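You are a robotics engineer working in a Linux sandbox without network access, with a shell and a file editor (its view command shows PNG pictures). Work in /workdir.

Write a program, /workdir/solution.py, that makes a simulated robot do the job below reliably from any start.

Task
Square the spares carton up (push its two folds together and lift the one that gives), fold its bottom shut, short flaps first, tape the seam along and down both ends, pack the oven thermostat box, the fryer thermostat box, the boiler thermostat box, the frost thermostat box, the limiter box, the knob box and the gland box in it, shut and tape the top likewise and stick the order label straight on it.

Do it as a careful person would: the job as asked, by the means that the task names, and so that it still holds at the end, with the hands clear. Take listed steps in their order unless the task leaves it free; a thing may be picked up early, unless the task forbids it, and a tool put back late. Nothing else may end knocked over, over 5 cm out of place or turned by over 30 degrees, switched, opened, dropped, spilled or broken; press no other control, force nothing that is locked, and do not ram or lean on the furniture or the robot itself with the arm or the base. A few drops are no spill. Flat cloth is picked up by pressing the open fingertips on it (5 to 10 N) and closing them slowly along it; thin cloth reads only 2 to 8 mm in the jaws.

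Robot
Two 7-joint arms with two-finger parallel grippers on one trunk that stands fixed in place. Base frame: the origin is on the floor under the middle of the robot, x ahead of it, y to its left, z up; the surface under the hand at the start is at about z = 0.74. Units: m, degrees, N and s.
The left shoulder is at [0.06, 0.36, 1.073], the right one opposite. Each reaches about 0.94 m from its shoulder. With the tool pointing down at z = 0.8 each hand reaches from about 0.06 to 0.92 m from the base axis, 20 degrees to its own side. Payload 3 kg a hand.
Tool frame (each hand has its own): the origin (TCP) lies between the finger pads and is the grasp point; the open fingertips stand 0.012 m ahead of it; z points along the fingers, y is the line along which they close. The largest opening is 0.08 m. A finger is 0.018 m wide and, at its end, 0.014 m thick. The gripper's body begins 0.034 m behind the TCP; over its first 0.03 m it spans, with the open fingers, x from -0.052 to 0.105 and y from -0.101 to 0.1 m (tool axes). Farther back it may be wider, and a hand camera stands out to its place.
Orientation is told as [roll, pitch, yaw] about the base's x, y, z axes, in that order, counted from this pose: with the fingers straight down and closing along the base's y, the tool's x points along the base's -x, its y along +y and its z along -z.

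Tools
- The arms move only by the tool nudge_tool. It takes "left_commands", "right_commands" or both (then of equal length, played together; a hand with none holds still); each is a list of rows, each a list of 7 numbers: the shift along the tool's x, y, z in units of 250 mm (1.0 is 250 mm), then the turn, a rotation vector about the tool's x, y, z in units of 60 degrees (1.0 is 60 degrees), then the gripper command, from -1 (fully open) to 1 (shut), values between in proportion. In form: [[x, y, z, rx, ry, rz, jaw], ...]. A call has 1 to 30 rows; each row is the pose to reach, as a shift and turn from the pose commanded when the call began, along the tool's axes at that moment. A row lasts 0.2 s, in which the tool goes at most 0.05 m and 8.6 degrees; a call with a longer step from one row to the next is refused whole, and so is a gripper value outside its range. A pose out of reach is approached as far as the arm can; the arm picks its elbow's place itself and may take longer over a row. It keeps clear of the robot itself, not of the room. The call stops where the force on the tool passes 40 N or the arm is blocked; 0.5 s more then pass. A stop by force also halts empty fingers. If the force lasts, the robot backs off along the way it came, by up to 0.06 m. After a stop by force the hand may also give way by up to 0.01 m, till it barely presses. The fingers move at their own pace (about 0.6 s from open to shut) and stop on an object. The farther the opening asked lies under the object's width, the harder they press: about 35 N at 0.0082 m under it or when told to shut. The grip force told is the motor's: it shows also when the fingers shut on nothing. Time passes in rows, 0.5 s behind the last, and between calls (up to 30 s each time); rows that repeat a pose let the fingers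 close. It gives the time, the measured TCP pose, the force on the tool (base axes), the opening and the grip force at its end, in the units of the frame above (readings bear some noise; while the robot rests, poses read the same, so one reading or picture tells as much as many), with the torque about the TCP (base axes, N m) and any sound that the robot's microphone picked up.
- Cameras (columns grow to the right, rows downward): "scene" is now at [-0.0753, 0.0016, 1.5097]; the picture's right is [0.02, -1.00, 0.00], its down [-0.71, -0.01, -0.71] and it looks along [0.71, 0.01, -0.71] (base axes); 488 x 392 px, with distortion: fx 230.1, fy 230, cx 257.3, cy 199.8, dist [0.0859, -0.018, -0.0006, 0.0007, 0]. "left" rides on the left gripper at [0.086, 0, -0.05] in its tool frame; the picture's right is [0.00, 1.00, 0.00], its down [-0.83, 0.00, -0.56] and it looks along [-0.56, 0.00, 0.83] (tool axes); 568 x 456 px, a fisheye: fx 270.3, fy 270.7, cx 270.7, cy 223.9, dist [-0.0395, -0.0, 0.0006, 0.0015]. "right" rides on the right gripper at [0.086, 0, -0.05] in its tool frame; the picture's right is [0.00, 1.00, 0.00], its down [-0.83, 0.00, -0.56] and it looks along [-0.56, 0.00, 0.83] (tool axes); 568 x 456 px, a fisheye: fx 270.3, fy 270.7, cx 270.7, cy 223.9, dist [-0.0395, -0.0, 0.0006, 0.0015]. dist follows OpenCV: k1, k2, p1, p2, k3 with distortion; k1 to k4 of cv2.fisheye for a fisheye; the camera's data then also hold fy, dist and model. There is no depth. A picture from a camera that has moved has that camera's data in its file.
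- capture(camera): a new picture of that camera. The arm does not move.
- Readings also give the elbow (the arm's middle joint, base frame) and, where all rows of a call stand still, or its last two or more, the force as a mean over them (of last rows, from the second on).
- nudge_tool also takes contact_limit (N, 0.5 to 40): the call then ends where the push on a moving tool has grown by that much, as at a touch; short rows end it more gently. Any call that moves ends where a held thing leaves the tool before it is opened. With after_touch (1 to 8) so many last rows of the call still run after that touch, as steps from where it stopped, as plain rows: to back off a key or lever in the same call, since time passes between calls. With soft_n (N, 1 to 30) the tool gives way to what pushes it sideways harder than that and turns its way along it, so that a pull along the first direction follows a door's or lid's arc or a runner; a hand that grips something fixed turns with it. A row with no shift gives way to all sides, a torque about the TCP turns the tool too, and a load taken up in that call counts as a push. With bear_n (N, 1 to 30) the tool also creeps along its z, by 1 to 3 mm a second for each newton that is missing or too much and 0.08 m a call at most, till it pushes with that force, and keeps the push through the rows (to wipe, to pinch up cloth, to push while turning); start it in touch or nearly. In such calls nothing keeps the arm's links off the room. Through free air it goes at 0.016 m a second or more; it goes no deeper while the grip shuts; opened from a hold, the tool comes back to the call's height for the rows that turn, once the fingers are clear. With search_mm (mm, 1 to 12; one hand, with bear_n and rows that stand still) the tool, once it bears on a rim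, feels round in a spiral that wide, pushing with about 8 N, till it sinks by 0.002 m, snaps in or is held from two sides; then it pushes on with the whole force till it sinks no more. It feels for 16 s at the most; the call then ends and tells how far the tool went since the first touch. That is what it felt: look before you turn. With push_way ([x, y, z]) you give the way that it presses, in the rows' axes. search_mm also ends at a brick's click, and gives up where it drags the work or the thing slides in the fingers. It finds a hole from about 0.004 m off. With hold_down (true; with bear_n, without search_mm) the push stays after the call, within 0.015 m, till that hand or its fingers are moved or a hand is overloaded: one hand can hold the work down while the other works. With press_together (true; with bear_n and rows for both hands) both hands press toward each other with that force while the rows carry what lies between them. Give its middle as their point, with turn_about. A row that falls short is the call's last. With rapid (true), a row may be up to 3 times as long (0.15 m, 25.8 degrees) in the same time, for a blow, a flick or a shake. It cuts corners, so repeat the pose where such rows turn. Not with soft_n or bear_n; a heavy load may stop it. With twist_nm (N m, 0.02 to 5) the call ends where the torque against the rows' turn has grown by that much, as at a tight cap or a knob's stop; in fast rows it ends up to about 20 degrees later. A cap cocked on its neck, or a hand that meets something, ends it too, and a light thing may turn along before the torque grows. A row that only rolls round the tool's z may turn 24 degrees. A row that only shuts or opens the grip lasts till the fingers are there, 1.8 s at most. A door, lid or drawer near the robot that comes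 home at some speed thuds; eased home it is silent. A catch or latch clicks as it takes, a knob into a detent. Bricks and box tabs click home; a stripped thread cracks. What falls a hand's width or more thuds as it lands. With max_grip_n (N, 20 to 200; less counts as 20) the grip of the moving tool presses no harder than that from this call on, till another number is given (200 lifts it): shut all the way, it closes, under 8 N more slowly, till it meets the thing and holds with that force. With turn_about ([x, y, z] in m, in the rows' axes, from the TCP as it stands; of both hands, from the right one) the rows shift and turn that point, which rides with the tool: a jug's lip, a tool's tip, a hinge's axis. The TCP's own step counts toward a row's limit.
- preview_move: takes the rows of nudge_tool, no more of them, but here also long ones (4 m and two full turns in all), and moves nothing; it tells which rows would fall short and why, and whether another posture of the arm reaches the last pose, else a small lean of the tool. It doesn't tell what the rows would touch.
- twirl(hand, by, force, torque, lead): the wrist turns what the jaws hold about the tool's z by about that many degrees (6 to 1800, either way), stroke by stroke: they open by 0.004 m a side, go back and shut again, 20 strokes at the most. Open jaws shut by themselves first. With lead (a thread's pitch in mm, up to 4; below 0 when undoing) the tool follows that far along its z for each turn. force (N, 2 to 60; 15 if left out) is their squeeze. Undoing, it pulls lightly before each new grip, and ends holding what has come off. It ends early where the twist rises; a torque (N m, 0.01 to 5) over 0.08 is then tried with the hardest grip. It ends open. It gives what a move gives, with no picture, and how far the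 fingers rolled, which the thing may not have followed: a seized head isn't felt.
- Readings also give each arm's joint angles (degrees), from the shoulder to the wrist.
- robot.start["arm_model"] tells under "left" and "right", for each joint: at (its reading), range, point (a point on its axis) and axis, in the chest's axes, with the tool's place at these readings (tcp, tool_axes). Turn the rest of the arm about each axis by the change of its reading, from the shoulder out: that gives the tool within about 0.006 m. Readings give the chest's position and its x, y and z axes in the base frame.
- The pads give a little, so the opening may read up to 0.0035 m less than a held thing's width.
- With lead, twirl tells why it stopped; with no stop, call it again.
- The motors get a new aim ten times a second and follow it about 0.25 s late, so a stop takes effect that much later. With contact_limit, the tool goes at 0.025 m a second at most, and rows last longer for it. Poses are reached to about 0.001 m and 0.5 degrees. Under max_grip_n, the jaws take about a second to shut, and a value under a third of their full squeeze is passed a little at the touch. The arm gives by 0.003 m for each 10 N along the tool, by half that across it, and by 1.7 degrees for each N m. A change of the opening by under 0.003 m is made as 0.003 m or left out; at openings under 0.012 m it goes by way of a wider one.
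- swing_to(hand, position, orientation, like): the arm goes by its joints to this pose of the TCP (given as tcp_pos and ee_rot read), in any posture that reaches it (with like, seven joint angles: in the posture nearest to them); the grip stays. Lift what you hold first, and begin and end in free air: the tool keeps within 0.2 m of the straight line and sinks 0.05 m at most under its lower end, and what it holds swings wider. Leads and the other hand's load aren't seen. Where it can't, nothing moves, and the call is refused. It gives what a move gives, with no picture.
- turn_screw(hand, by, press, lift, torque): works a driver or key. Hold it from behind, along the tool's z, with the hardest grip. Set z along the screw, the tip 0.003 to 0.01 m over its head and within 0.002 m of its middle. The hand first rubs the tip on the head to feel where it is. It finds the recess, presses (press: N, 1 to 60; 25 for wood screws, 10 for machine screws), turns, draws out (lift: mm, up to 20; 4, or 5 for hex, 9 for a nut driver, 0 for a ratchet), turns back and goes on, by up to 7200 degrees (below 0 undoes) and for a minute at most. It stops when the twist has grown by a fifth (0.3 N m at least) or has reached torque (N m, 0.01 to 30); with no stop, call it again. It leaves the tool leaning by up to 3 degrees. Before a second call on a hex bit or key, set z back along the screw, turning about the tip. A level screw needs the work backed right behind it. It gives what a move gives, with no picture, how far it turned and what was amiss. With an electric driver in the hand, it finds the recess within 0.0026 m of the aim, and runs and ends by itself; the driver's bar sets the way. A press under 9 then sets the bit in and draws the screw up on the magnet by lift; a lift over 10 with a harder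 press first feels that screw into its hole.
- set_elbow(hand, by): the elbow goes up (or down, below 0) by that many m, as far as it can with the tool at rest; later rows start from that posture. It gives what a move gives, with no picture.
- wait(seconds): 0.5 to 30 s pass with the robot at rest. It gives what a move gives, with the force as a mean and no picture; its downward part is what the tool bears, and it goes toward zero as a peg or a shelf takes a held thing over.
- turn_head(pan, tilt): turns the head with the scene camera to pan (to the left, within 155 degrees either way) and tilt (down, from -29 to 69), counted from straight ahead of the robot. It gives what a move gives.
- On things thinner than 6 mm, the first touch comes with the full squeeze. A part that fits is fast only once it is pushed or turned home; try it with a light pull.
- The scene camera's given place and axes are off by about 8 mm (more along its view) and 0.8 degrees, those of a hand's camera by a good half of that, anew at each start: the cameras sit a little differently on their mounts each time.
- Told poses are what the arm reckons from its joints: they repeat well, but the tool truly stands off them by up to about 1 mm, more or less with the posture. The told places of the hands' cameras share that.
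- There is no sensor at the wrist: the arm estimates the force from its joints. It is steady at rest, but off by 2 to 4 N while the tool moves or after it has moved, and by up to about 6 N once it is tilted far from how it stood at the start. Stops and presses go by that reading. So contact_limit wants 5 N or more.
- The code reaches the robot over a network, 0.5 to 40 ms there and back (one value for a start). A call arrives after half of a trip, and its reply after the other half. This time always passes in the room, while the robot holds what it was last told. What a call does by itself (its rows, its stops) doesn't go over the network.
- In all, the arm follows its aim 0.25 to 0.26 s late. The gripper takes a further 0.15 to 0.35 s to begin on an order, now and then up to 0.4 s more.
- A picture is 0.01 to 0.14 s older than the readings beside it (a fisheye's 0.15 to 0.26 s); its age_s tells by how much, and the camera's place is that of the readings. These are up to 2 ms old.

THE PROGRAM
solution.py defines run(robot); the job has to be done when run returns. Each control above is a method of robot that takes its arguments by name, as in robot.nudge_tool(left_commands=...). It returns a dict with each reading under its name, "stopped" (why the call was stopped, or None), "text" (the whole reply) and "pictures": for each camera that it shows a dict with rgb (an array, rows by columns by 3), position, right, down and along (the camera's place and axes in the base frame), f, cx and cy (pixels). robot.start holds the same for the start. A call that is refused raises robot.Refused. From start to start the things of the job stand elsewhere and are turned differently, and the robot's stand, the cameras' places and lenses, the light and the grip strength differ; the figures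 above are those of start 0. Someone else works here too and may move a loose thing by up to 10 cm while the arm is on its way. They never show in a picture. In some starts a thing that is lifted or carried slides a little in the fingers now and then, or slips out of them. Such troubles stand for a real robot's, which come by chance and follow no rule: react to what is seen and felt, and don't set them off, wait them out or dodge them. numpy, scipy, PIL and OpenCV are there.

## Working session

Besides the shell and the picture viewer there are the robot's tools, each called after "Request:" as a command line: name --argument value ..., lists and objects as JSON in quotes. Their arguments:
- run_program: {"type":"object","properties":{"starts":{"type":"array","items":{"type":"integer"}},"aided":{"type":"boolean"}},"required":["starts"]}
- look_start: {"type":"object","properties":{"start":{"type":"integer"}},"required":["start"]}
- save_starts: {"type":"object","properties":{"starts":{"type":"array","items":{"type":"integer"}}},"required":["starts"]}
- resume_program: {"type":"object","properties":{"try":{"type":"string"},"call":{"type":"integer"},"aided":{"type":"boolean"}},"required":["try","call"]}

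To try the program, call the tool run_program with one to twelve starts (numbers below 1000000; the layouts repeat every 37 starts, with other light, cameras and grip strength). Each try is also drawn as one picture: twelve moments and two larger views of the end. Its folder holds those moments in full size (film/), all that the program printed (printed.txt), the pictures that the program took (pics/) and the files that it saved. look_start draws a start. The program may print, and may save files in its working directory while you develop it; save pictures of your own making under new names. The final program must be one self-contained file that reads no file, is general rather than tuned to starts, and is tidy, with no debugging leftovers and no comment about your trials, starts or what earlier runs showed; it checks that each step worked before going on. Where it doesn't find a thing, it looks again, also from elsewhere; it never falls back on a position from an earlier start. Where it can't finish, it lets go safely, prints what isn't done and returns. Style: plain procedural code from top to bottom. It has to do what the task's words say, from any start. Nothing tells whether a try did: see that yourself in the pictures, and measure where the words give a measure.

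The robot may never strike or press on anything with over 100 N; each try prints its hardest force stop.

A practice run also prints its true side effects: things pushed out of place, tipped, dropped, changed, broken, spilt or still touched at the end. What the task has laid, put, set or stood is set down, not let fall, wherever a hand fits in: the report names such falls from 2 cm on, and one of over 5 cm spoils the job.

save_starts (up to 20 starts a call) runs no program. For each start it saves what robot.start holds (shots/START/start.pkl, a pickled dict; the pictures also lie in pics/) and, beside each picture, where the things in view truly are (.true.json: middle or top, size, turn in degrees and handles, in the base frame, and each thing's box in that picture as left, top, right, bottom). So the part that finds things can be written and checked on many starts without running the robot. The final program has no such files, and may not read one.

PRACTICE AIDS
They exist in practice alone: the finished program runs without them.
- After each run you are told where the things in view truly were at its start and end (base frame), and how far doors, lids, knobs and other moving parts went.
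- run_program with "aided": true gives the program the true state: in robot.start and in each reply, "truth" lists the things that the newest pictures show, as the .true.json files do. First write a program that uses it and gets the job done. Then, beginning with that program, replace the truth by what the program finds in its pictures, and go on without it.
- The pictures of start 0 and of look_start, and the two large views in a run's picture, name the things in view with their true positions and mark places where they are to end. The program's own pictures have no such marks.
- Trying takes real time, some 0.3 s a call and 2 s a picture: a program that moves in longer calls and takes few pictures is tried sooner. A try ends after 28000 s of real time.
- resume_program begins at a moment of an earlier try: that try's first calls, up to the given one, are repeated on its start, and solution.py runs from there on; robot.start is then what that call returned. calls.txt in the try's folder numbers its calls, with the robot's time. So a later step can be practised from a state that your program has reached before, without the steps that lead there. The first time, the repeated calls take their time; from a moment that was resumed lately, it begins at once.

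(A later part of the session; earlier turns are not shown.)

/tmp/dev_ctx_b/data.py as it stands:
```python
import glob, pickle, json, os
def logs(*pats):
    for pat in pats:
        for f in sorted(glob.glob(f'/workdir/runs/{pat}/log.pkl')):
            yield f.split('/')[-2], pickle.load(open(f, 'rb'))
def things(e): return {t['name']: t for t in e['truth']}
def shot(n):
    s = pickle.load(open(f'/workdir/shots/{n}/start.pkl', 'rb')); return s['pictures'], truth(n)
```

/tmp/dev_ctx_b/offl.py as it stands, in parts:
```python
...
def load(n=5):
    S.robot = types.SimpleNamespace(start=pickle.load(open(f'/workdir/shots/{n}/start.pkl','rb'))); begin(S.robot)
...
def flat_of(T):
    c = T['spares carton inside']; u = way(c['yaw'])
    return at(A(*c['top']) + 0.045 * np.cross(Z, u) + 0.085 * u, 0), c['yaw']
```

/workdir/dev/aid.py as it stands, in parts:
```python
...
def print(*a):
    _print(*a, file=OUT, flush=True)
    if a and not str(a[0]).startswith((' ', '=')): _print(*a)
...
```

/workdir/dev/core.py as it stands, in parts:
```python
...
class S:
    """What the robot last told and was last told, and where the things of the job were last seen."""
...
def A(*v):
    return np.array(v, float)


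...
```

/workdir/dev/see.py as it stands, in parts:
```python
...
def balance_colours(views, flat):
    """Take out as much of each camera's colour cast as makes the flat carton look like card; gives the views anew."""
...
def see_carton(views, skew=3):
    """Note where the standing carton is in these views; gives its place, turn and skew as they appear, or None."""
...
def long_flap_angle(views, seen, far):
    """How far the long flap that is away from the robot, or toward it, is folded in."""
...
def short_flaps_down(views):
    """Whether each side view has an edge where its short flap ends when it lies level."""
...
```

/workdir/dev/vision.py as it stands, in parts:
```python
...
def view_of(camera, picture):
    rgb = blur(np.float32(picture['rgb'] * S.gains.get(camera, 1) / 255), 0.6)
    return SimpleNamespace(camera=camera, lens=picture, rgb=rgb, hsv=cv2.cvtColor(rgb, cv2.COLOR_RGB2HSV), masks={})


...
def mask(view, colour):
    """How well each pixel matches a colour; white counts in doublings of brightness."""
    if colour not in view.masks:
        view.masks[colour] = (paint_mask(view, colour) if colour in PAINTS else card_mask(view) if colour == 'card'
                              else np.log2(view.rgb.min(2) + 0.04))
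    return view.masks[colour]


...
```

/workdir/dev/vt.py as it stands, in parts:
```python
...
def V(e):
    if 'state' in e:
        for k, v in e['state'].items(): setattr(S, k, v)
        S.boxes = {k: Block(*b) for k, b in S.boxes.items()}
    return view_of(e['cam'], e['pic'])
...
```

```bash
cd /workdir/dev; cat pack.py label.py
```

```text
# ---------------------------------------------------------------- the boxes

BITE, HOVER = 0.005, 0.09  # depth of a grip; distance of the last look
# Places in the carton: the row, the hand's tilt (to reach toward the left end), and how far along it goes in and sets down.
SLOTS = (1, 30, 0.033, 0.047), (-1, 30, 0.033, 0.047), (1, 0, 0, -0.017), (-1, 0, 0, -0.017)
Grasp = namedtuple('Grasp', 'hand turn lean skew spare offset')


def hand_points(width):
    """Points on the outside of a hand, in its tool frame."""
    fingers = [(x, side * (width / 2 + y), z) for x in (-0.009, 0.009) for side in (-1, 1)
               for y, z in ((0, 0.012), (0.014, 0.012), (0.015, -0.01), (0.022, -0.03))]
    body = [(side * x, y, z) for side in (-1, 1) for x, z in ((0.022, -0.034), (0.032, -0.1)) for y in np.linspace(-0.1, 0.1, 9)]
    fittings = [(x, y, z) for x in (-0.052, 0.07, 0.108) for y in (-0.02, 0.02) for z in (-0.046, -0.088)]
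    wrist = [(0.055 * cos(a), 0.055 * sin(a), z) for a in range(0, 360, 45) for z in (-0.12, -0.2)]
    return np.array(fingers + body + fittings + wrist)


def clearance(points, blocks):
    """The least gap between these points and the table or the blocks."""
    gaps = [points[:, 2].min() - TABLE]
    for centre, yaw, size in blocks:
        local = np.abs((points - at(centre, TABLE)) @ rot(Z, yaw))
        gaps.append((local - A(0.5, 0.5, 1) * size).max(axis=1).min())
    return min(gaps)


def span(box, grasp):
    """How wide a box is between the jaws."""
    return box.size[0 if grasp.turn % 180 else 1] / cos(grasp.skew) + 0.018 * abs(sin(grasp.skew))


def grasp_pose(box, grasp):
    """The pose and the opening with which the hand comes to a box."""
    yaw = box.yaw + grasp.turn + grasp.skew
    R = rot(way(yaw - 90), grasp.lean) @ upright(yaw)
    depth = 0.01 if grasp.lean else BITE
    return at(box.centre, TABLE + box.size[2] - depth) - grasp.offset * way(yaw), R, min(0.08, span(box, grasp) + grasp.spare)


def can_grasp(box, grasp, blocks):
    p, R, width = grasp_pose(box, grasp)
    side = SIDE[grasp.hand]
    arm = p - A(0.06, 0.36 * side, 1.073)
    if not -228 < side * split(grasp.hand, R)[1] < 95 or np.linalg.norm(arm - 0.22 * R[:, 2]) > 0.84:
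        return False
    points = np.vstack([hand_points(width) - back * Z for back in (0, 0.03, 0.06, HOVER)]) @ R.T + p
    farther = p + 0.005 * unit(at(arm, 0))
    return clearance(points, blocks) > grasp.spare / 5 and all(posture(grasp.hand, farther + up * Z, R) is not None for up in (0, 0.1))


def packing_grasp(box, others):
    """An upright grasp across the narrow side, off its middle by as much as the hand needs in the carton, or None."""
    turns = sorted((-90, 90), key=lambda turn: abs(near(box.yaw + turn, -60) + 60))
    grasps = (Grasp('left', turn, 0, 0, spare, box.size[1] / 2 - 0.023) for spare in (0.018, 0.01) for turn in turns)
    return next((grasp for grasp in grasps if can_grasp(box, grasp, others + [packing_carton()])), None)


def any_grasps(box):
    """Every way to pick a box up, the surest first."""
    hands = [hand for hand in SIDE if hand == 'left' or (box.centre[1] < 0.1 and S.top is None)]
    grasps = [Grasp(*choice) for choice in product(hands, (-90, 90, 0, 180), (0, 15, -15, 28, -28, 33, -45, 45, -56, 56),
                                                   (0, 12, -12, 24, -24), (0.018, 0.008, 0.004), (0, 0.011, -0.011))]
    tight = {g: min(g.spare, 0.08 - span(box, g)) for g in grasps}
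    return sorted((g for g in grasps if tight[g] > 0.0035 and not (g.skew and g.offset)), key=lambda g: (
        abs(g.lean) + 1.5 * abs(g.skew) + 70 * (g.hand == 'right') + 4000 * (0.018 - tight[g]) + 2000 * abs(g.offset)))


def flat_block(height=0.04):
    return Block(S.flat, S.flat[2], (0.41, 0.275, height))


def packing_carton():
    return Block(S.centre if S.top else S.spot, 0, (2 * WIDE + 0.04, 2 * LONG + 0.02, 0.195))


def beside(name):
    return [box for other, box in S.boxes.items() if other != name]


def plan_move(name, obstacles, barred):
    """A grasp and a free place from which the box can be packed, or None. Barred are discs to stay out of."""
    box, others = S.boxes[name], beside(name)
    table = [A(x, y, 0) for x in np.arange(S.corner[0] + 0.06, 0.82, 0.02) for y in np.arange(S.corner[1] - 0.06, 0.2, -0.02)]

    def room(p):
        return min([0.12] + [np.linalg.norm(p - other.centre) for other in others] + [np.linalg.norm(p - q) - r + 0.12 for q, r in barred])

    places = sorted((p for p in table if room(p) > 0.09), key=lambda p: 0.01 * np.linalg.norm(p - A(0.62, 0.42, 0)) - room(p))
    for grasp in islice((g for g in any_grasps(box) if can_grasp(box, g, others + obstacles)), 6):
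        for p, facing in product(places, (-90, -60, -30, 0, -120, -150, 180, 30, 60)):
            moved = Block(p, facing - grasp.turn, box.size)
            if can_grasp(moved, grasp._replace(skew=0), others + obstacles) and packing_grasp(moved, others):
                return grasp, moved
    return None


def holds_box(hand):
    return S.jaw[hand] == 0 and opening(hand) > 0.024


def pick(name, grasp):
    """Come up to a box, look once more and take it; False if it lies otherwise than was thought."""
    hand, box = grasp.hand, S.boxes[name]
    p, R, width = grasp_pose(box, grasp)
    over(hand, p - HOVER * R[:, 2], R, width)
    go(**{hand: (p - HOVER * R[:, 2], R)}, step=0.03, hold=1)
    share, seen = box_in(look(hand), name, around(box.centre, 0.13))
    chk_box(name, share, seen, 0.002)  #DEV
    need(share > 0.5, f'the {name} box is not where it was')
    seen = S.boxes[name] = seen._replace(yaw=near(seen.yaw, box.yaw, 90 if seen.size[1] - seen.size[0] < 0.003 else 180))
    if np.linalg.norm(seen.centre - box.centre) > 0.01 or abs(seen.yaw - box.yaw) > 10 or not np.allclose(seen.size, box.size, atol=0.003):
        return False
    p, R, width = grasp_pose(seen, grasp)
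    go(**{hand: (p - 0.03 * R[:, 2], R)}, step=0.015)
    go(**{hand: (p, R)}, step=0.006, hold=1, options={'contact_limit': 10})
    grip(hand, 0, 2, max_grip_n=20)
    print('   gripped', name, opening(hand), S.reply['clock'])  #DEV
    need(-0.009 < opening(hand) - box.size[0 if grasp.turn % 180 else 1] < 0.016, f'the {name} box is not in the jaws')
    shift(hand, 0.06 * Z, step=0.015)
    return True


def lower(hand, most):
    """Go down until what is held touches."""
    with suppress(Trouble):
        shift(hand, -most * Z, step=0.002, options={'contact_limit': 8})


def set_down(name, grasp, place):
    """Put the held box on the table."""
    hand, (p, R, width) = grasp.hand, grasp_pose(place, grasp._replace(skew=0))
    over(hand, p, R)
    go(**{hand: (p + 0.016 * Z, R)}, step=0.02)
    lower(hand, 0.018)
    st('placed')  #DEV
    grip(hand, width, max_grip_n=200)
    shift(hand, 0.06 * Z, step=0.015)
    S.boxes[name] = place


def stow(name, grasp):
    """Set the held box down on a free place in the carton, else on a pile that leaves it room under the flaps."""
    need(see_carton(look('right', 'scene')) is not None, 'the carton is not where it was')
    width, _, height = S.boxes[name].size
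    slot = S.piles.index(0) if 0 in S.piles else min((0, 3, 2, 1), key=lambda slot: max(0.09, S.piles[slot] + height))
    hand, along, (row, tilt, middle, end) = grasp.hand, way(near(S.yaw, 90, 180)), SLOTS[slot]
    across = row * np.cross(along, Z)
    R = rot(np.cross(along, Z), tilt) @ upright(azimuth(across))

    def inside(s, z):
        return at(S.centre + 0.028 * across + s * along, z), R

    low = TABLE + 2 * CARD + S.piles[slot] + width / 2 * sin(tilt) + (height - BITE) * cos(tilt)
    over(hand, *inside(middle, ABOVE), swivel=40)
    try:
        go(**{hand: [inside(middle, ABOVE), inside(middle, low + 0.06), inside(end, low + 0.014)]}, step=0.02)
    except Trouble:
        if pose(hand)[0][2] > low + 0.03:
            S.piles[slot] += 0.04 * (holds_box(hand) and pose(hand)[0][2] < low + 0.07)  # something lies there already
            raise
    lower(hand, S.aim[hand][0][2] - low + 0.003)
    st('set'); print('   set', opening(hand), round(pose(hand)[0][2] - low, 4), bool(S.reply['stopped']))  #DEV
    grip(hand, width + 0.01, max_grip_n=200)
    del S.boxes[name]
    S.piles[slot] += height
    shift(hand, -0.012 * R[:, 2], step=0.004, jaws={hand: width + (0.024 if tilt else 0.01)})
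    shift(hand, -0.018 * R[:, 2], step=0.006)
    go(**{hand: [inside(middle, low + 0.06), inside(middle, ABOVE)]}, step=0.03)
    show_boxes()  #DEV


def transfer(name, grasp, put, *where):
    """Pick a box up and put it somewhere. After a mishap it is put back if it is still held, and else looked for."""
    hand = grasp.hand
    if hand == 'right':
        park()
    try:
        if pick(name, grasp):
            put(name, grasp, *where)
    except Trouble as trouble:
        print(f'The {name} box: {trouble}')
        if holds_box(hand):
            go(**{hand: (at(S.aim[hand][0], ABOVE), S.aim[hand][1])}, step=0.02)
            set_down(name, grasp, S.boxes[name])
        elif S.top and clearance(at(pose(hand)[0], 0.85)[None], [packing_carton()]) < 0:
            S.boxes.pop(name, None)
            with suppress(Trouble):  # unless it is seen on the table, it lies in the carton
                find_boxes([name], 0.8)
        else:
            grip(hand, 0.08 if S.jaw[hand] == 0 else S.jaw[hand], max_grip_n=200)
            if hand == 'right':
                park()
            find_boxes([name])
    if hand == 'right':
        park()


def clear_away():
    """Move the boxes that are in the way of the carton or out of an upright hand's reach."""
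    obstacles, barred = [flat_block(0.016)], [(S.spot, 0.265), (at(S.flat, 0) - 0.205 * way(S.flat[2]), 0.09)]

    def in_the_way(box):
        return any(np.linalg.norm(box.centre - q) < r - 0.02 for q, r in barred)

    for _ in range(5):
        for name in sorted(S.boxes, key=lambda name: np.linalg.norm(S.boxes[name].centre - S.spot)):
            box = S.boxes[name]
            if in_the_way(box) or not packing_grasp(box, []):
                plan = plan_move(name, obstacles, barred)
                print('   move', name, plan and (tuple(plan[0]), mm(plan[1].centre), plan[1].yaw))  #DEV
                if plan:
                    transfer(name, plan[0], set_down, plan[1])


def pack(name):
    """Put one box into the carton, if need be by way of another place."""
    for _ in range(8):
        grasp = packing_grasp(S.boxes[name], beside(name))
        if grasp:
            transfer(name, grasp, stow)
        else:
            plan = plan_move(name, [packing_carton()], [(S.centre, 0.265)])
            need(plan, f'the {name} box cannot be reached')
            print('   move', name, tuple(plan[0]))  #DEV
            transfer(name, plan[0], set_down, plan[1])
        if name not in S.boxes:
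            return
    raise Trouble(f'the {name} box could not be picked up')


# ---------------------------------------------------------------- the label

LABEL_GRIP = A(-0.052, -0.030, 0)  # where it is pinched, from its middle


def sideways(heading, dip):
    """Tool axes of a hand that points along heading, dip degrees down, and closes from above and below."""
    z, x = way(heading) * cos(dip) - Z * sin(dip), way(heading + 90)
    return np.column_stack([x, np.cross(z, x), z])


def label_pinch():
    """Where the label is pinched, and at what angle to its length: as nearly across it as the arm reaches."""
    centre, heading = S.label
    p = at(centre, LABEL_Z + 0.005) + rot(Z, heading) @ LABEL_GRIP
    return p, next((angle for angle in (75, 68, 61) if posture('right', p + 0.015 * X, sideways(heading + angle, 33)) is not None), 54)


def take_label():
    """Pinch the corner that stands out from the feeder and peel the label off."""
    _, heading = S.label = find_on_right('label', label_in, look_down('right', *S.label, 0.98))
    p, angle = label_pinch()
    before, R = p - 0.035 * way(heading + 25), sideways(heading + angle, 33)
    print('   pinch', angle)  #DEV
    go(right=[(at(S.aim['right'][0], 1.02), S.aim['right'][1]), (at(before, 1.0), R)], jaws={'right': 0.03})
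    settle('right')
    go(right=(before, R), step=0.03)
    go(right=(p, R), step=0.01, hold=1)
    lb('in')  #DEV
    grip('right', 0, 3, max_grip_n=20)
    lb('shut')  #DEV
    go(right=[(p + 0.035 * Z, R), (p + 0.105 * Z + 0.02 * way(heading), R), (p + 0.145 * Z + 0.02 * way(heading), R)], step=0.005)
    lb('up')  #DEV


def on_flap_middle(x, y, z):
    """A point counted from the middle of the right top flap, x along the seam."""
    return at(S.centre, S.top) + rot(Z, near(S.yaw, 0, 180)) @ A(x, y - WIDE / 2, z)


def lay_label():
    """Lower the label until its far end lies on the right flap; lift and turn it until it is seen to lie straight."""
    _, angle = label_pinch()
    heading = near(S.yaw, 0, 180) - 1.7  # it swings left as it is let go
    target = on_flap_middle(0.003, 0.005 - 0.0004 * (75 - angle), 0)  # the palm has to stay clear of the wall
    p, R = target + 0.022 * Z + rot(Z, heading) @ LABEL_GRIP, sideways(heading + angle - 1, 0)
    go(right=[(at(S.aim['right'][0], 1.0), S.aim['right'][1]), (at(p - 0.12 * R[:, 2], 1.0), R)])
    settle('right')
    go(right=(p + 0.05 * Z, R), step=0.03)
    over('left', on_flap_middle(0.05, 0.03, 0), upright(heading), height=1.06)
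    for _ in range(4):
        go(right=[(p + 0.03 * Z, R), (p, R)], step=0.005, hold=2)
        seen = label_in(look('left'), S.top + 0.006, around(target, 0.08), 0.016)
        need(seen, 'the label is not in the fingers')
        print('   laid', mm(seen[0] - target), round(seen[1] - heading, 1))  #DEV
        if abs(heading - seen[1]) < 1.5 and np.linalg.norm((target - seen[0])[:2]) < 0.005:
            return
        shift('right', 0.03 * Z, step=0.005)
        turn = rot(Z, heading - seen[1])
        p, R = at(target + turn @ (p - seen[0]), p[2]), turn @ R
    go(right=[(p + 0.03 * Z, R), (p, R)], step=0.005, hold=2)


def let_label_go():
    """Hold the label's far half down with two fingertips and draw the other hand off it."""
    (p, R), heading = S.aim['right'], near(S.yaw, 0, 180)
    P = leaning(way(heading - 90), 25)

    def thumb(z):
        return touching(on_flap_middle(0.03, 0.013, z), P, -0.009)

    go(left=[(on_flap_middle(0.03, 0.1, 0.2), S.aim['left'][1]), thumb(0.1)], jaws={'left': 0.025})
    settle('left')
    go(left=thumb(0.02), step=0.02)
    go(left=thumb(-0.003), step=0.005, hold=1)
    lb('pressed')  #DEV
    grip('right', 0.013)
    go(right=(p + 0.006 * Z, R), jaws={'right': 0.02}, hold=3)
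    lb('open')  #DEV
    go(right=(p + 0.008 * Z - 0.036 * R[:, 2], R), step=0.004)
    lb('out')  #DEV
    go(right=[(p + up * Z - back * R[:, 2], R) for up, back in ((0.04, 0.06), (0.14, 0.16))], step=0.03)
    shift('left', 0.03 * Z, step=0.01)


def label_on_carton():
    find_carton()
    return label_in(look_down('left', S.centre - 0.04 * X, 0, 1.05), S.top, around(S.centre, 0.1))


def press_label(centre, heading):
    """Press the label on along its middle and then along its sides; wiping would drag the carton."""
    def spot(x, z):
        return at(centre + x * way(heading), S.top + z), upright(heading)

    go(left=spot(0.046, 0.04), jaws={'left': 0})
    for width, direction in ((0, -1), (0.04, 1)):
        dabs = product(direction * np.linspace(-0.044, 0.044, 5), (0.02, 0.016, 0.012, 0.009, 0.009, 0.02, 0.02))
        go(left=[spot(*dab) for dab in dabs], jaws={'left': width}, step=0.024)
```

```bash
cd /workdir/dev; cat gun.py steps.py; cat t_stress.py
```

```text
# ---------------------------------------------------------------- the tape gun

ROLLER, ROLLER_R = A(-0.182, -0.035, 0), 0.0125  # the roller's middle, from the grip, and its radius
BRACE = rot(Y, -19)  # with the hand tilted so, the handle's tail rests under the wrist and the gun cannot tip
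TAIL = 0.052  # how far the roller goes down each end of the carton


def pried():
    """By how many degrees the gun's handle has levered the jaws apart."""
    return max(0, (opening('right') - 0.022) / 0.00033)


def holds_gun():
    return S.armed and 0.017 < opening('right') < 0.034


def gun_grip(z):
    return at(S.gun[0], z), upright(S.gun[1]) @ BRACE


def feeder():
    """The label feeder, and the label that stands out from it."""
    middle, heading = S.label
    return [Block(middle + 0.026 * way(heading), heading, (0.118, 0.12, 0.076)), Block(middle, heading, (0.114, 0.076, 0.076))]


def find_gun():
    place, yaw = S.gun
    views = look_down('right', place + 0.04 * way(yaw), yaw, 0.97)
    S.gun, S.label = find_on_right('tape gun', gun_in, views), label_in(views) or S.label
    return S.gun


def slide_gun(to, heading):
    """Shift the gun along the table by the top of its handle."""
    place, yaw = S.gun
    over('right', place, upright(yaw), 0.042, height=0.95)
    go(right=(at(place, 0.82), upright(yaw)), step=0.03)
    go(right=(at(place, 0.787), upright(yaw)), step=0.01, hold=1, options={'contact_limit': 12})
    grip('right', 0, max_grip_n=200)
    need(0.015 < opening('right') < 0.026, 'the tape gun was not in the jaws')
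    go(right=(at(to, 0.787), upright(heading)), step=0.006, turn=3, hold=1)
    grip('right', 0.042)
    shift('right', 0.04 * Z)
    S.gun = to, heading


def clear_the_fold():
    """Slide the gun off if its roll lies where the right hand comes down on the flat carton's fold."""
    def room(place, yaw):
        gap, aside, _ = (place + rot(Z, yaw) @ HUB - at(S.flat, 0)) @ rot(Z, S.flat[2]) - A(LONG + WIDE, -0.018, 0)
        return np.hypot(max(gap - 0.038, 0), max(abs(aside) - 0.036, 0)) - 0.053

    def free(place, yaw):
        rim = [HUB + 0.053 * way(angle) for angle in range(0, 360, 30)]
        rest = A((-0.11, 0.011, 0), (-0.11, -0.011, 0), (0, -0.044, 0), (0.1, -0.042, 0), (0.19, -0.046, 0))
        return clearance(at(place, 0.76) + np.vstack([rim, rest]) @ rot(Z, yaw).T, feeder() + [flat_block()]) > 0.004

    place, yaw = find_gun()
    if room(place, yaw) < 0.003:
        moves = sorted(product(np.arange(-0.1, 0.11, 0.02), np.arange(-0.06, 0.005, 0.01), (0, -10, -20, -30)),
                       key=lambda move: np.hypot(*move[:2]) - 0.001 * move[2])
        places = ((place + A(x, y, 0), yaw + turn) for x, y, turn in moves)
        to = next((to for to in places if room(*to) > 0.012 and free(*to)), None)
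        print('   gun off', to and (mm(to[0] - place), to[1] - yaw))  #DEV
        need(to, 'the tape gun is in the way')
        S.home = S.home or S.gun
        slide_gun(*to)


def take_gun():
    """Pick the gun up, after sliding it aside if the palm would meet the label feeder."""
    place, yaw = find_gun()
    S.home = S.home or S.gun
    (p, R), leftward = gun_grip(0.769), way(yaw + 90)
    aside = next((d for d in np.arange(0, 0.06, 0.01) if clearance(hand_points(0.06) @ R.T + p + d * leftward, feeder()) > 0.006), 0.06)
    print('   aside', aside)  #DEV
    if aside:
        slide_gun(place + aside * leftward, yaw)
    else:
        over('right', place, upright(yaw), 0.06, height=0.95)
    go(right=gun_grip(0.815), jaws={'right': 0.06})
    go(right=gun_grip(0.769), step=0.012, hold=1, options={'contact_limit': 12})
    grip('right', 0, 4, max_grip_n=200)
    S.armed = 0.017 < opening('right') < 0.026
    need(S.armed, 'the tape gun was not in the jaws')
    snap('gun gripped', 'scene'); print('   force', S.reply['right_finger_force'])  #DEV
    go(right=gun_grip(0.95), step=0.02)
    need(holds_gun(), 'the tape gun slipped out')


def lay_gun_down():
    p, R = S.aim['right']
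    high = max(p[2], S.top + 0.25)
    go(right=[(at(p, high), R), (A(np.clip(p[0], 0.52, 0.7), min(p[1], S.centre[1] - 0.2), high), R)])
    settle('right')
    go(right=[gun_grip(1.02), gun_grip(0.85)])
    go(right=gun_grip(0.79), step=0.012)
    snap('gun back', 'scene')  #DEV
    p, R = gun_grip(0.7695)
    with suppress(Trouble):
        go(right=(p - 0.002 * way(S.gun[1]), R), step=0.005, hold=1)
    grip('right', 0.06)
    S.armed = False
    shift('right', 0.06 * Z)


def put_gun_back():
    """Lay the gun down where it was picked up, and slide it to where it belongs."""
    if holds_gun():
        lay_gun_down()
    place, yaw = find_gun()
    if np.linalg.norm(place - S.home[0]) > 0.015 or abs(yaw - S.home[1]) > 10:
        slide_gun(*S.home)
    S.home = None


def tape():
    """Run the gun up the far end, along the seam and down the near end, and cut the tape there. Tells if the strip stayed whole."""
    centre, top, along = S.centre, S.top, way(near(S.yaw, 0, 180))
    end, leftward, roller = LONG + CARD, np.cross(Z, along), ROLLER.copy()
    wall, now = end + ROLLER_R, A(end + 0.03, 0.03, 3, 0)

    def gun(x, z, slope, sag):
        R = rot(leftward, -slope) @ np.column_stack([Z, along, leftward])
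        return at(centre + x * along, top + z) - R @ roller, R @ BRACE @ rot(Z, -sag)

    def roll(*keys, step=0.005, sag=0.0):
        rows, S.heard = [], ''
        for key in np.column_stack([keys, np.full(len(keys), sag)]):
            count = max(np.linalg.norm(key[:2] - now[:2]) / step, abs(key[2:] - now[2:]).sum() / 5, 1)
            rows.extend(np.linspace(now, key, int(np.ceil(count)) + 1)[1:])
            now[:] = key
        play({'right': [gun(*row) for row in rows + rows[-1:]]})
        print('  ', np.round(now[:2] * 1000), np.round(now[2:]), opening('right'), np.round(1000 * lag('right'), 1), S.heard[7:], '|', *np.round(S.reply['right_joint angles']).astype(int))  #DEV
        return S.heard

    p, R = gun(*now)
    go(right=[(at(S.aim['right'][0], 1.12), S.aim['right'][1]), (p - 0.16 * leftward + 0.03 * Z, R), (p, R)])
    settle('right', -4)
    roll((end + 0.03, -TAIL, 3), step=0.02)
    go(left=(at(centre + 0.08 * along + 0.3 * leftward, top + 0.13), leaning(-leftward, 88)), hold=1)
    slide = slide_in_jaws(look('left'))
    need(abs(slide) < 0.012, 'the tape gun has slid in the jaws')
    roller[0] += slide * (abs(slide) > 0.003)
    hold_shut()
    creep = np.interp(S.reply['right_finger_force'], (20, 38), (0.012, 0.002))  # a weak grip yields and has to be followed up
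    for press in (0.018, 0.024, 0.03):
        roll((end + 0.03, now[1], 3), (end + 0.03, -TAIL, 3), step=0.02)
        roll((wall - press, -TAIL, 3), step=0.003)
        if 'rip' in roll((wall - press - creep, -0.008, 3)):
            break
    else:
        raise Trouble('the tape did not stick')
    sounds = roll((wall - 0.02, 0.0145, 3), (end - 0.012, 0.007, 10))
    for _ in range(3):
        slack = 0.005 + lag('right')[2]
        if abs(slack) > 0.0015:
            roller[0] += slack
            sounds += roll((now[0] - 0.002, 0.007, 10))
    sounds += roll((end - 0.07, 0.007, 10))

    R = leaning(-leftward, 58)
    stand = touching(at(centre - 0.035 * along + 0.056 * leftward, top), R, -0.009)[0]
    shift('left', 0.04 * Z, step=0.01)
    go(left=[(at(centre - 0.115 * along + 0.17 * leftward, top + 0.1), S.aim['left'][1]), (stand + 0.05 * Z, R)], jaws={'left': 0.08})
    go(left=(stand - 0.013 * Z, R), step=0.008, hold=1)
    sounds += roll((0.008 - end, 0.007, 10), step=0.012)
    whole = 'rip' in S.heard

    clear = -wall - 0.013  # round the edge, on which the roller would catch
    sounds += roll((-end - 0.005, 0.0155, 10), (clear, 0.0135, 10), (clear, 0.0095, 50), (clear, 0.001, 96), step=0.01)
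    sag = pried()
    roll((clear, -0.0065, 96), step=0.004, sag=sag)
    free, down = lag('right'), ''
    for touch in np.arange(-0.0085, 0.02, 0.0015) - wall:
        stuck = 'rip' in down
        down += roll((touch, -0.0065, 96), step=0.004, sag=sag)
        if stuck or (lag('right') - free) @ along > (0.001 if 'rip' in down else 0.002):
            break
    down += roll((touch, -0.035, 96), sag=sag)
    whole &= 'rip' in down and 'snap' not in sounds + down
    sounds = roll((touch, 0.003 - TAIL, 96), sag=sag)
    sag = pried()
    sounds += roll((touch - 0.001, 0.001 - TAIL, 62), sag=sag)
    for slope, deeper in ((48, 0), (44, 0), (40, 0), (37, 0), (35, 0.002), (33, 0.005), (33, 0.009)):
        sounds += roll((touch - 0.001 + deeper, now[1] - 0.0006, slope), sag=sag)
        if slope <= 40 and sounds.rfind('snap') > sounds.rfind('rip'):
            break
    need('snap' in sounds or not whole, 'the tape was not cut')
    roll((-end - 0.06, now[1], slope), step=0.008, sag=sag)
    roll((-end - 0.045, 0.03, 8), step=0.02)
    shift('left', 0.05 * Z, step=0.01)
    st('taped', 'bt'[S.top < 0.9]); print('   whole', whole)  #DEV
    return whole


# ---------------------------------------------------------------- the job, step by step

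def find_flat_carton():
    park()
    flat = flat_carton_in(look('scene'))
    for hand in SIDE:
        if flat is None:
            flat = flat_carton_in(look_down(hand, A(0.6, 0.08 * SIDE[hand], 0)))
            park()
    need(flat is not None, 'the flat carton is not to be seen')
    return flat


def look_over():
    """Find everything, true the cameras up on the flat carton and choose the working spot."""
    flat = find_flat_carton()
    views = look('scene')
    for hand, side in SIDE.items():
        for x, y, turn, height in ((-0.05, 0.05, 0, 1.05), (0.03, 0.1, -90, 0.95), (0.04, 0.03, -180, 1.05), (-0.02, 0.27, 0, 1.12)):
            views += look_down(hand, at(flat, 0) + A(x, side * y, 0), side * turn, height)
        park()
    views = balance_colours(views, flat)
    S.flat = adjust_cameras(views, flat)
    chk_flat()  #DEV
    S.corner = table_corner(views)
    print('   corner', mm(S.corner))  #DEV
    S.gun, S.label = find_on_right('tape gun', gun_in, views[-1:]), find_on_right('label', label_in, views[-1:])
    S.spot = A(0.635, max(-0.01, S.gun[0][1] + 0.31), 0)


def square_carton():
    if S.top is None:
        seen = find_flat_carton()
        if np.linalg.norm(seen[:2] - S.flat[:2]) > 0.004 or abs(seen[2] - S.flat[2]) > 1.5:
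            S.flat = fit(look_down('left', at(seen, 0) - 0.05 * X, 0, 1.05), flat_carton, seen, A(0.02, 0.02, 5)).values
            chk_flat()  #DEV
        find_boxes(list(BOXES))
        clear_away()
        park()
        clear_the_fold()
        square_up()
        S.centre, S.yaw, S.top = S.spot, 90, BOTTOM_UP
    _, seen = find_carton(skew=15)
    need(abs(seen[3]) < 25 and abs(near(S.yaw, 90, 180) - 90) < 20, 'the carton is not square')


def fold_flaps():
    """Short flaps first; each long flap is then creased over them, and keeps them down."""
    if S.top == BOTTOM_UP and not short_flaps_down(find_carton(skew=15)[0]):
        crease_shorts()
    for _ in range(6):
        views, seen = bring_to(90)
        down = short_flaps_down(views)
        angles = [long_flap_angle(views, seen, far) for far in (False, True)]
        chk_flaps(angles)  #DEV
        if min(angles) > 30 and down:
            return
        need(down or max(angles) < 25, 'a short flap is not under the long ones')
        crease_long(angles[0] > 30, 70 if down else 40 if S.top == BOTTOM_UP else 0)
    raise Trouble('the flaps do not stay folded')


def tape_seam():
    """A strip that broke or falls short is taped over."""
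    if S.home:
        attempt(put_gun_back)
    for again in (False, True):
        bring_to(0)
        attempt(take_gun)
        whole = tape()
        attempt(put_gun_back)
        if seam_is_taped() and (again or (whole and end_is_taped(1) and end_is_taped(-1))):
            if again: end_is_taped(1); end_is_taped(-1)  #DEV
            return
    raise Trouble('the seam is not covered')


def turn_over():
    if S.top == BOTTOM_UP:
        bring_to(0)
        flip()
    bring_to(0)
    splay()
    views, seen = bring_to(90)
    print('   splayed', [round(long_flap_angle(views, seen, far)) for far in (False, True)])  #DEV
    need(all(long_flap_angle(views, seen, far) < 10 for far in (False, True)), 'a long flap hangs over the opening')


def pack_boxes():
    """The four thermostats go on the floor in two rows, the small boxes on top of them."""
    bring_to(90)
    find_boxes(list(S.boxes))
    for name in [name for name in BOXES if name in S.boxes]:
        pack(name)


def put_label_on():
    label = label_on_carton()
    if not label:
        bring_to(0)
        take_label()
        attempt(lay_label)
        let_label_go()
        label = label_on_carton()
    need(label, 'the label is not on the carton')
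    press_label(*label)
    label = label_on_carton()
    park()
    need(label, 'the label did not stay on the carton')
    print(f'The label lies {abs(near(label[1] - S.yaw, 0, 180)):.1f} degrees off the seam.')


def withdraw():
    """Set down what the hands hold, except for the tape gun, and take them away from whatever they touch."""
    S.armed = holds_gun()
    for hand in SIDE:
        with suppress(Trouble):
            if S.jaw[hand] == 0 and opening(hand) > 0.01 and not (hand == 'right' and S.armed):
                lower(hand, S.aim[hand][0][2] - TABLE)
                grip(hand, 0.08, max_grip_n=200)
            shift(hand, -0.03 * S.aim[hand][1][:, 2], step=0.01)
            go(**{hand: (at(S.aim[hand][0], max(S.aim[hand][0][2], ABOVE)), S.aim[hand][1])}, step=0.02)
        with suppress(S.robot.Refused):
            settle(hand)


def attempt(step, tries=3):
    """Run a step; when it fails, withdraw and begin it again."""
    for left in reversed(range(tries)):
        try:
            return step()
        except (Trouble, S.robot.Refused) as trouble:
            print(f'{step.__name__}: {trouble}')
            dev_trouble(trouble)  #DEV
            withdraw()
            need(left, str(trouble))


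STEPS = (('find the things', look_over), ('square the carton up', square_carton), ('fold the bottom shut', fold_flaps),
         ('tape the bottom', tape_seam), ('turn the carton over', turn_over), ('pack the boxes', pack_boxes),
         ('fold the top shut', fold_flaps), ('tape the top', tape_seam), ('stick the label on', put_label_on))


def run(robot):
    begin(robot)
    for index, (_, step) in enumerate(STEPS):
        if not dev_stage(index): continue  #DEV
        try:
            attempt(step)
        except Trouble:
            if S.home:
                with suppress(Trouble):
                    attempt(put_gun_back)
            print('Not done: ' + '; '.join(what for what, _ in STEPS[index:]) + '.')
            return
    if UNTIL > 8: finale()  #DEV
    print('The carton is packed, taped and labelled.')
# t_stress.py SIGMA SEED RUNS... : all detections under other casts, exposure, blur and grain
import sys
exec(open('/workdir/dev/t_c2.py').read())
from multiprocessing import Pool
import zlib
cv2.setNumThreads(1); SIG,SEED=float(sys.argv[1]),int(sys.argv[2])
def spoil(run,L):
    rng=np.random.default_rng(zlib.crc32(run.encode())+SEED)
    K={c:(np.exp(SIG*(rng.normal(0,0.04,3)+rng.normal(0,0.16))),np.exp(SIG*rng.normal(0,0.08)),SIG*abs(rng.normal(0,0.5)),SIG*abs(rng.normal(0,2.5))) for c in('scene','left','right')}
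    for e in L:
        g,gam,bl,no=K[e['cam']]; x=(e['pic']['rgb']/255.)**gam*g*255
        if bl>0.2: x=cv2.GaussianBlur(x,(0,0),bl)
        e['pic']['rgb']=np.clip(x+rng.normal(0,no+1e-9,x.shape),0,255).astype(np.uint8)
    return K
def one(f):
    global fit, pose
    run,L=f.split('/')[-2],pickle.load(open(f,'rb')); K=spoil(run,L); R=[]; T0={}
    for e in L[:12]: T0.update(things(e))
    S.gains={}; S.mounts={}; m,yaw=flat_of(T0); fl=flat_carton_in([view_of('scene',L[0]['pic'])])
    R.append(('flat',0,fl is not None and np.linalg.norm(fl[:2]-m[:2])<0.04,''))
    vs=[view_of(e['cam'],e['pic']) for e in L[:14] if e['tag']=='look_over'][:9]
    vs=balance_colours(vs,A(*m[:2]+0.01,yaw)); gains=dict(S.gains)
    try: r=adjust_cameras(vs,A(*m[:2]+0.01,yaw+1)); R.append(('cams',0,np.linalg.norm(r[:2]-m[:2])<0.004,''))
    except Trouble: R.append(('cams',0,False,''))
    mounts=dict(S.mounts); c=table_corner(vs); c0=L[20]['state']['corner']; R.append(('corner',0,np.abs(c-c0).max()<0.012,mm(c-c0)))
    def W(e): V(e); S.gains=gains; S.mounts=mounts or S.mounts; return view_of(e['cam'],e['pic'])
    nb=0
    for i,e in enumerate(L[:-1]):
        if e['state']['flat'] is None: continue
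        T=things(e); tag=e['tag']
        if tag=='square_up' and e['cam']=='left':
            s=fit([W(e),W(L[i+1])],flat_carton,S.flat,A(0.01,0.01,3),0.01); R.append(('folds',i,s.share>0.27 and np.linalg.norm(s.values[:2]-S.flat[:2])<0.012,f'{s.share:.2f}'))
        elif tag in('find_gun','take_label'):
            v=W(e); t=T.get('red tape gun')
            if t and tag=='find_gun' and t['tilt']<5:
                g=gun_in([v]); R.append(('gun',i,bool(g) and np.linalg.norm(g[0][:2]-(A(*t['centre'])+rot(Z,t['yaw'])@A(-0.042,-0.017,0))[:2])<0.005 and abs(g[1]-t['yaw'])<2.5,str(bool(g))))
            t=T.get('order label')
            if t and tag=='take_label':
                g=label_in([v]); R.append(('label',i,bool(g) and np.linalg.norm(g[0][:2]-t['centre'][:2])<0.006,str(bool(g))))
        elif tag in('lay_label','label_on_carton'):
            v=W(e); t=T.get('order label'); t=t if t and abs(t['centre'][1]-S.centre[1])<0.1 else None
            g=label_in([v],S.top+0.006,around(on_flap_middle(0,0,0),0.08),0.016) if tag=='lay_label' else label_in([v],S.top,around(S.centre,0.1))
            if t or tag!='lay_label': R.append((tag,i,(bool(g) and np.linalg.norm(g[0][:2]-t['centre'][:2])<0.008 and abs(near(g[1]-t['yaw']-90,0,180))<2.5) if t else not g,str(bool(g))))
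        elif (tag,e['cam']) in(('find_carton','left'),('stow','right')):
            T={**T,**things(L[i+1])}; t=tc(T)
            if not t: continue
            vs=[W(e),W(L[i+1])]; loose=abs(t[2]-90)>3; seen=see_carton(vs,15 if loose else 3)
            ok=seen is not None and np.linalg.norm(seen[:2]-t[0][:2])<0.006 and abs(near(S.yaw-t[1],0,180))<2.5; R.append((tag,i,ok,str(seen is not None)))
            a={''.join(w[0] for w in n[14:].split()):x['now'] for n,x in T.items() if n.startswith('spares carton') and 'now' in x}; k='bt'[S.top<0.9]+'f'
            lg=[a[s+k] for s in 'fb' if s+k in a]; sh=[a[s+k] for s in 'lr' if s+k in a]
            if ok and tag=='find_carton' and abs(sin(S.yaw))>0.95 and lg and sh and max(lg)<80:
                R.append(('shorts',i,short_flaps_down(vs)==(min(sh)>70),str(sh)))
                an=[long_flap_angle(vs,seen,far) for far in(False,True)]; R.append(('longs',i,all(min(abs(x-y) for y in an)<7 for x in lg),f'{np.round(an)}{lg}'))
            if ok and tag=='find_carton' and lg and L[i-1]['tag']=='find_gun' and min(lg)>85: R.append(('seam',i,is_taped(vs,(-0.11,0),(0.11,0)),''))
        elif tag=='end_is_taped':
            v=W(e); end=np.sign(e['pose']['left'][0][0]-S.centre[0]); R.append(('end',i,is_taped([v],(end*0.124,-0.012),(end*0.124,-0.04)),''))
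        elif tag=='tape':
            v=W(e); pose=lambda h:e['pose'][h]
            try: s=slide_in_jaws([v]); R.append(('slide',i,abs(s)<0.007,f'{s:.3f}'))
            except Trouble: R.append(('slide',i,False,'none'))
        elif tag in('pick','find_boxes'):
            v=W(e); p,Rr=e['pose'][e['cam']]; on=lambda n:n+' box' in T and T[n+' box']['centre'][2]<0.764 and T[n+' box']['tilt']<5
            if tag=='find_boxes':
                if L[i-1]['tag']=='find_boxes' or nb>1: continue
                nb+=1; names,area=[n for n in BOXES if on(n) and T[n+' box']['centre'][1]>0.1],(0.44,0.97,-0.2,0.64)
            else: q=p+0.09*Rr[:,2]; names=[n for n in BOXES if on(n) and np.linalg.norm(A(*T[n+' box']['centre'])[:2]-q[:2])<0.04]; area=around(q,0.13)
            for n in names:
                s,b=box_in([v],n,area); t=T[n+' box']; d=np.linalg.norm(b.centre[:2]-t['centre'][:2]) if b else 1
                R.append((tag,i,s>0.5 and d<(0.005 if tag=='pick' else 0.012),f'{n[:3]}{s:.2f}/{1000*d:.0f}'))
    return run,R,K
if __name__=='__main__' and len(sys.argv)>3:
    fs=[f for pat in sys.argv[3:] for f in sorted(glob.glob(f'/workdir/runs/{pat}/log.pkl')) if __import__('os').path.getsize(f)>4e7]; N={}
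    with Pool(2) as P:
        for run,R,K in P.imap(one,fs):
            for k,i,ok,s in R: N.setdefault(k,[]).append(ok)
            bad=[f'{k}{i}:{s}' for k,i,ok,s in R if not ok]
            if bad: print(run,*bad,flush=True)
    print({k:f'{len(v)-sum(v)}/{len(v)}' for k,v in N.items()})
```

```bash
cd /workdir/dev; cat vt.py t_c2.py tq.py; cat > t_lg.py <<'E'
import sys
exec(open('/workdir/dev/t_c2.py').read())
ims=[]
for run,i in (('113_start73',79),('112_start99',84),('110_start66',81)):
    L=pickle.load(open(f'/workdir/runs/{run}/log.pkl','rb')); T0={}
    for e in L[:12]: T0.update(things(e))
    m,yaw=flat_of(T0)
    for bal in (0,1):
        S.gains={};S.mounts={}
        vs=[view_of(e['cam'],e['pic']) for e in L[:14] if e['tag']=='look_over'][:9]
        if bal: vs=balance_colours(vs,A(*m[:2]+0.01,yaw))
        gains=dict(S.gains)
        def W(e): V(e); S.gains=gains; return view_of(e['cam'],e['pic'])
        vs=[W(L[i]),W(L[i+1])]; seen=see_carton(vs,3)
        print(run,bal,gains,[round(long_flap_angle(vs,seen,far)) for far in (0,1)],short_flaps_down(vs))
    for v in vs:
        ims.append(np.uint8(np.clip(v.rgb,0,1)*255)); 
        ims.append(np.uint8(np.dstack([mask(v,'card')]*3)*255))
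im=np.vstack([np.hstack(ims[k:k+4]) for k in range(0,12,4)])
cv2.imwrite('/workdir/view/a.png',cv2.resize(im[...,::-1],None,fx=0.8,fy=0.8))
E
python3 t_lg.py
```

```text
import time, traceback
exec(open('/workdir/dev/offl.py').read()); exec(open('/workdir/dev/data.py').read())
for _f in 'vision see job pack gun label'.split(): exec(''.join(l for l in open(f'/workdir/dev/{_f}.py') if '#DEV' not in l))
def V(e):
    if 'state' in e:
        for k, v in e['state'].items(): setattr(S, k, v)
        S.boxes = {k: Block(*b) for k, b in S.boxes.items()}
    return view_of(e['cam'], e['pic'])
def mm(v): return '[' + ' '.join(f'{1000 * x:.1f}' for x in v) + ']'
def LL(run): return pickle.load(open(sorted(glob.glob(f'/workdir/runs/{run}*/log.pkl'), key=len)[0], 'rb'))
def draw(view, prisms, scale=2, crop=True, radius=3):
    im = cv2.resize(view.lens['rgb'][..., ::-1], None, fx=scale, fy=scale, interpolation=cv2.INTER_CUBIC); im = np.clip(255 * (im / 255.0) ** 0.7, 0, 255).astype(np.uint8); U = []
    for p in prisms:
        for i, j in outline(view, p.corners):
            if p.edges is None or (i, j) in p.edges:
                uv = project(view, np.linspace(p.corners[i], p.corners[j], 14)); U.append(uv)
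                for u in uv: cv2.circle(im, tuple(((u + 0.5) * scale - 0.5).round().astype(int)), 1, (255, 255, 0), -1)
    if crop and U:
        U = np.vstack(U); a = np.maximum((U.min(0) - 15) * scale, 0).astype(int); b = np.maximum((U.max(0) + 15) * scale, 30).astype(int); im = im[a[1]:b[1], a[0]:b[0]]
    return im
def sheet(ims, cols, size=None):
    if size: ims = [cv2.resize(i, None, fx=size / max(i.shape[:2]), fy=size / max(i.shape[:2]), interpolation=cv2.INTER_AREA) for i in ims if i.size]
    H = max(i.shape[0] for i in ims); W = max(i.shape[1] for i in ims)
    ims = [cv2.copyMakeBorder(i, 0, H - i.shape[0], 0, W - i.shape[1], cv2.BORDER_CONSTANT) for i in ims]
    while len(ims) % cols: ims.append(np.zeros_like(ims[0]))
    cv2.imwrite('/workdir/view/a.png', np.vstack([np.hstack(ims[i:i + cols]) for i in range(0, len(ims), cols)]))
def PICS(run):
    import json
    out = []
    for f in sorted(glob.glob(f'/workdir/runs/{run}/pics/*.png')):
        if not __import__('os').path.exists(f[:-3] + 'json'): continue
        d = json.load(open(f[:-3] + 'json')); d = {k: (np.array(v) if isinstance(v, list) and k != 'dist' else v) for k, v in d.items()}
        d['rgb'] = cv2.imread(f)[..., ::-1].copy(); n, cam = f.split('/')[-1][:-4].split('_')[:2]
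        out.append((int(n), view_of(cam, d)))
    return out
exec(open('/workdir/dev/vt.py').read())
src=open('/workdir/dev/t_card.py').read(); exec(src[src.index('def tc('):src.index('for name,L')])
exec(open('/workdir/dev/vt.py').read())
def im(L,i,crop=None,s=1):
    x=L[i]['pic']['rgb'][...,::-1]
    if crop: x=x[crop[1]:crop[3],crop[0]:crop[2]]
    x=cv2.resize(x,None,fx=s,fy=s,interpolation=cv2.INTER_CUBIC); return np.clip(255*(x/255.)**0.7,0,255).astype(np.uint8)
113_start73 0 {} [42, -10] True
113_start73 1 {'left': array([1.   , 1.   , 1.031]), 'scene': array([0.945, 1.   , 1.08 ]), 'right': array([1., 1., 1.])} [42, -10] True
112_start99 0 {} [46, -9] True
112_start99 1 {'left': array([1., 1., 1.]), 'scene': array([0.996, 1.   , 1.   ]), 'right': array([0.938, 1.   , 1.   ])} [46, -9] True
110_start66 0 {} [13, -9] False
110_start66 1 {'left': array([1., 1., 1.]), 'scene': array([1.009, 1.   , 1.   ]), 'right': array([1., 1., 1.])} [13, -9] False
```

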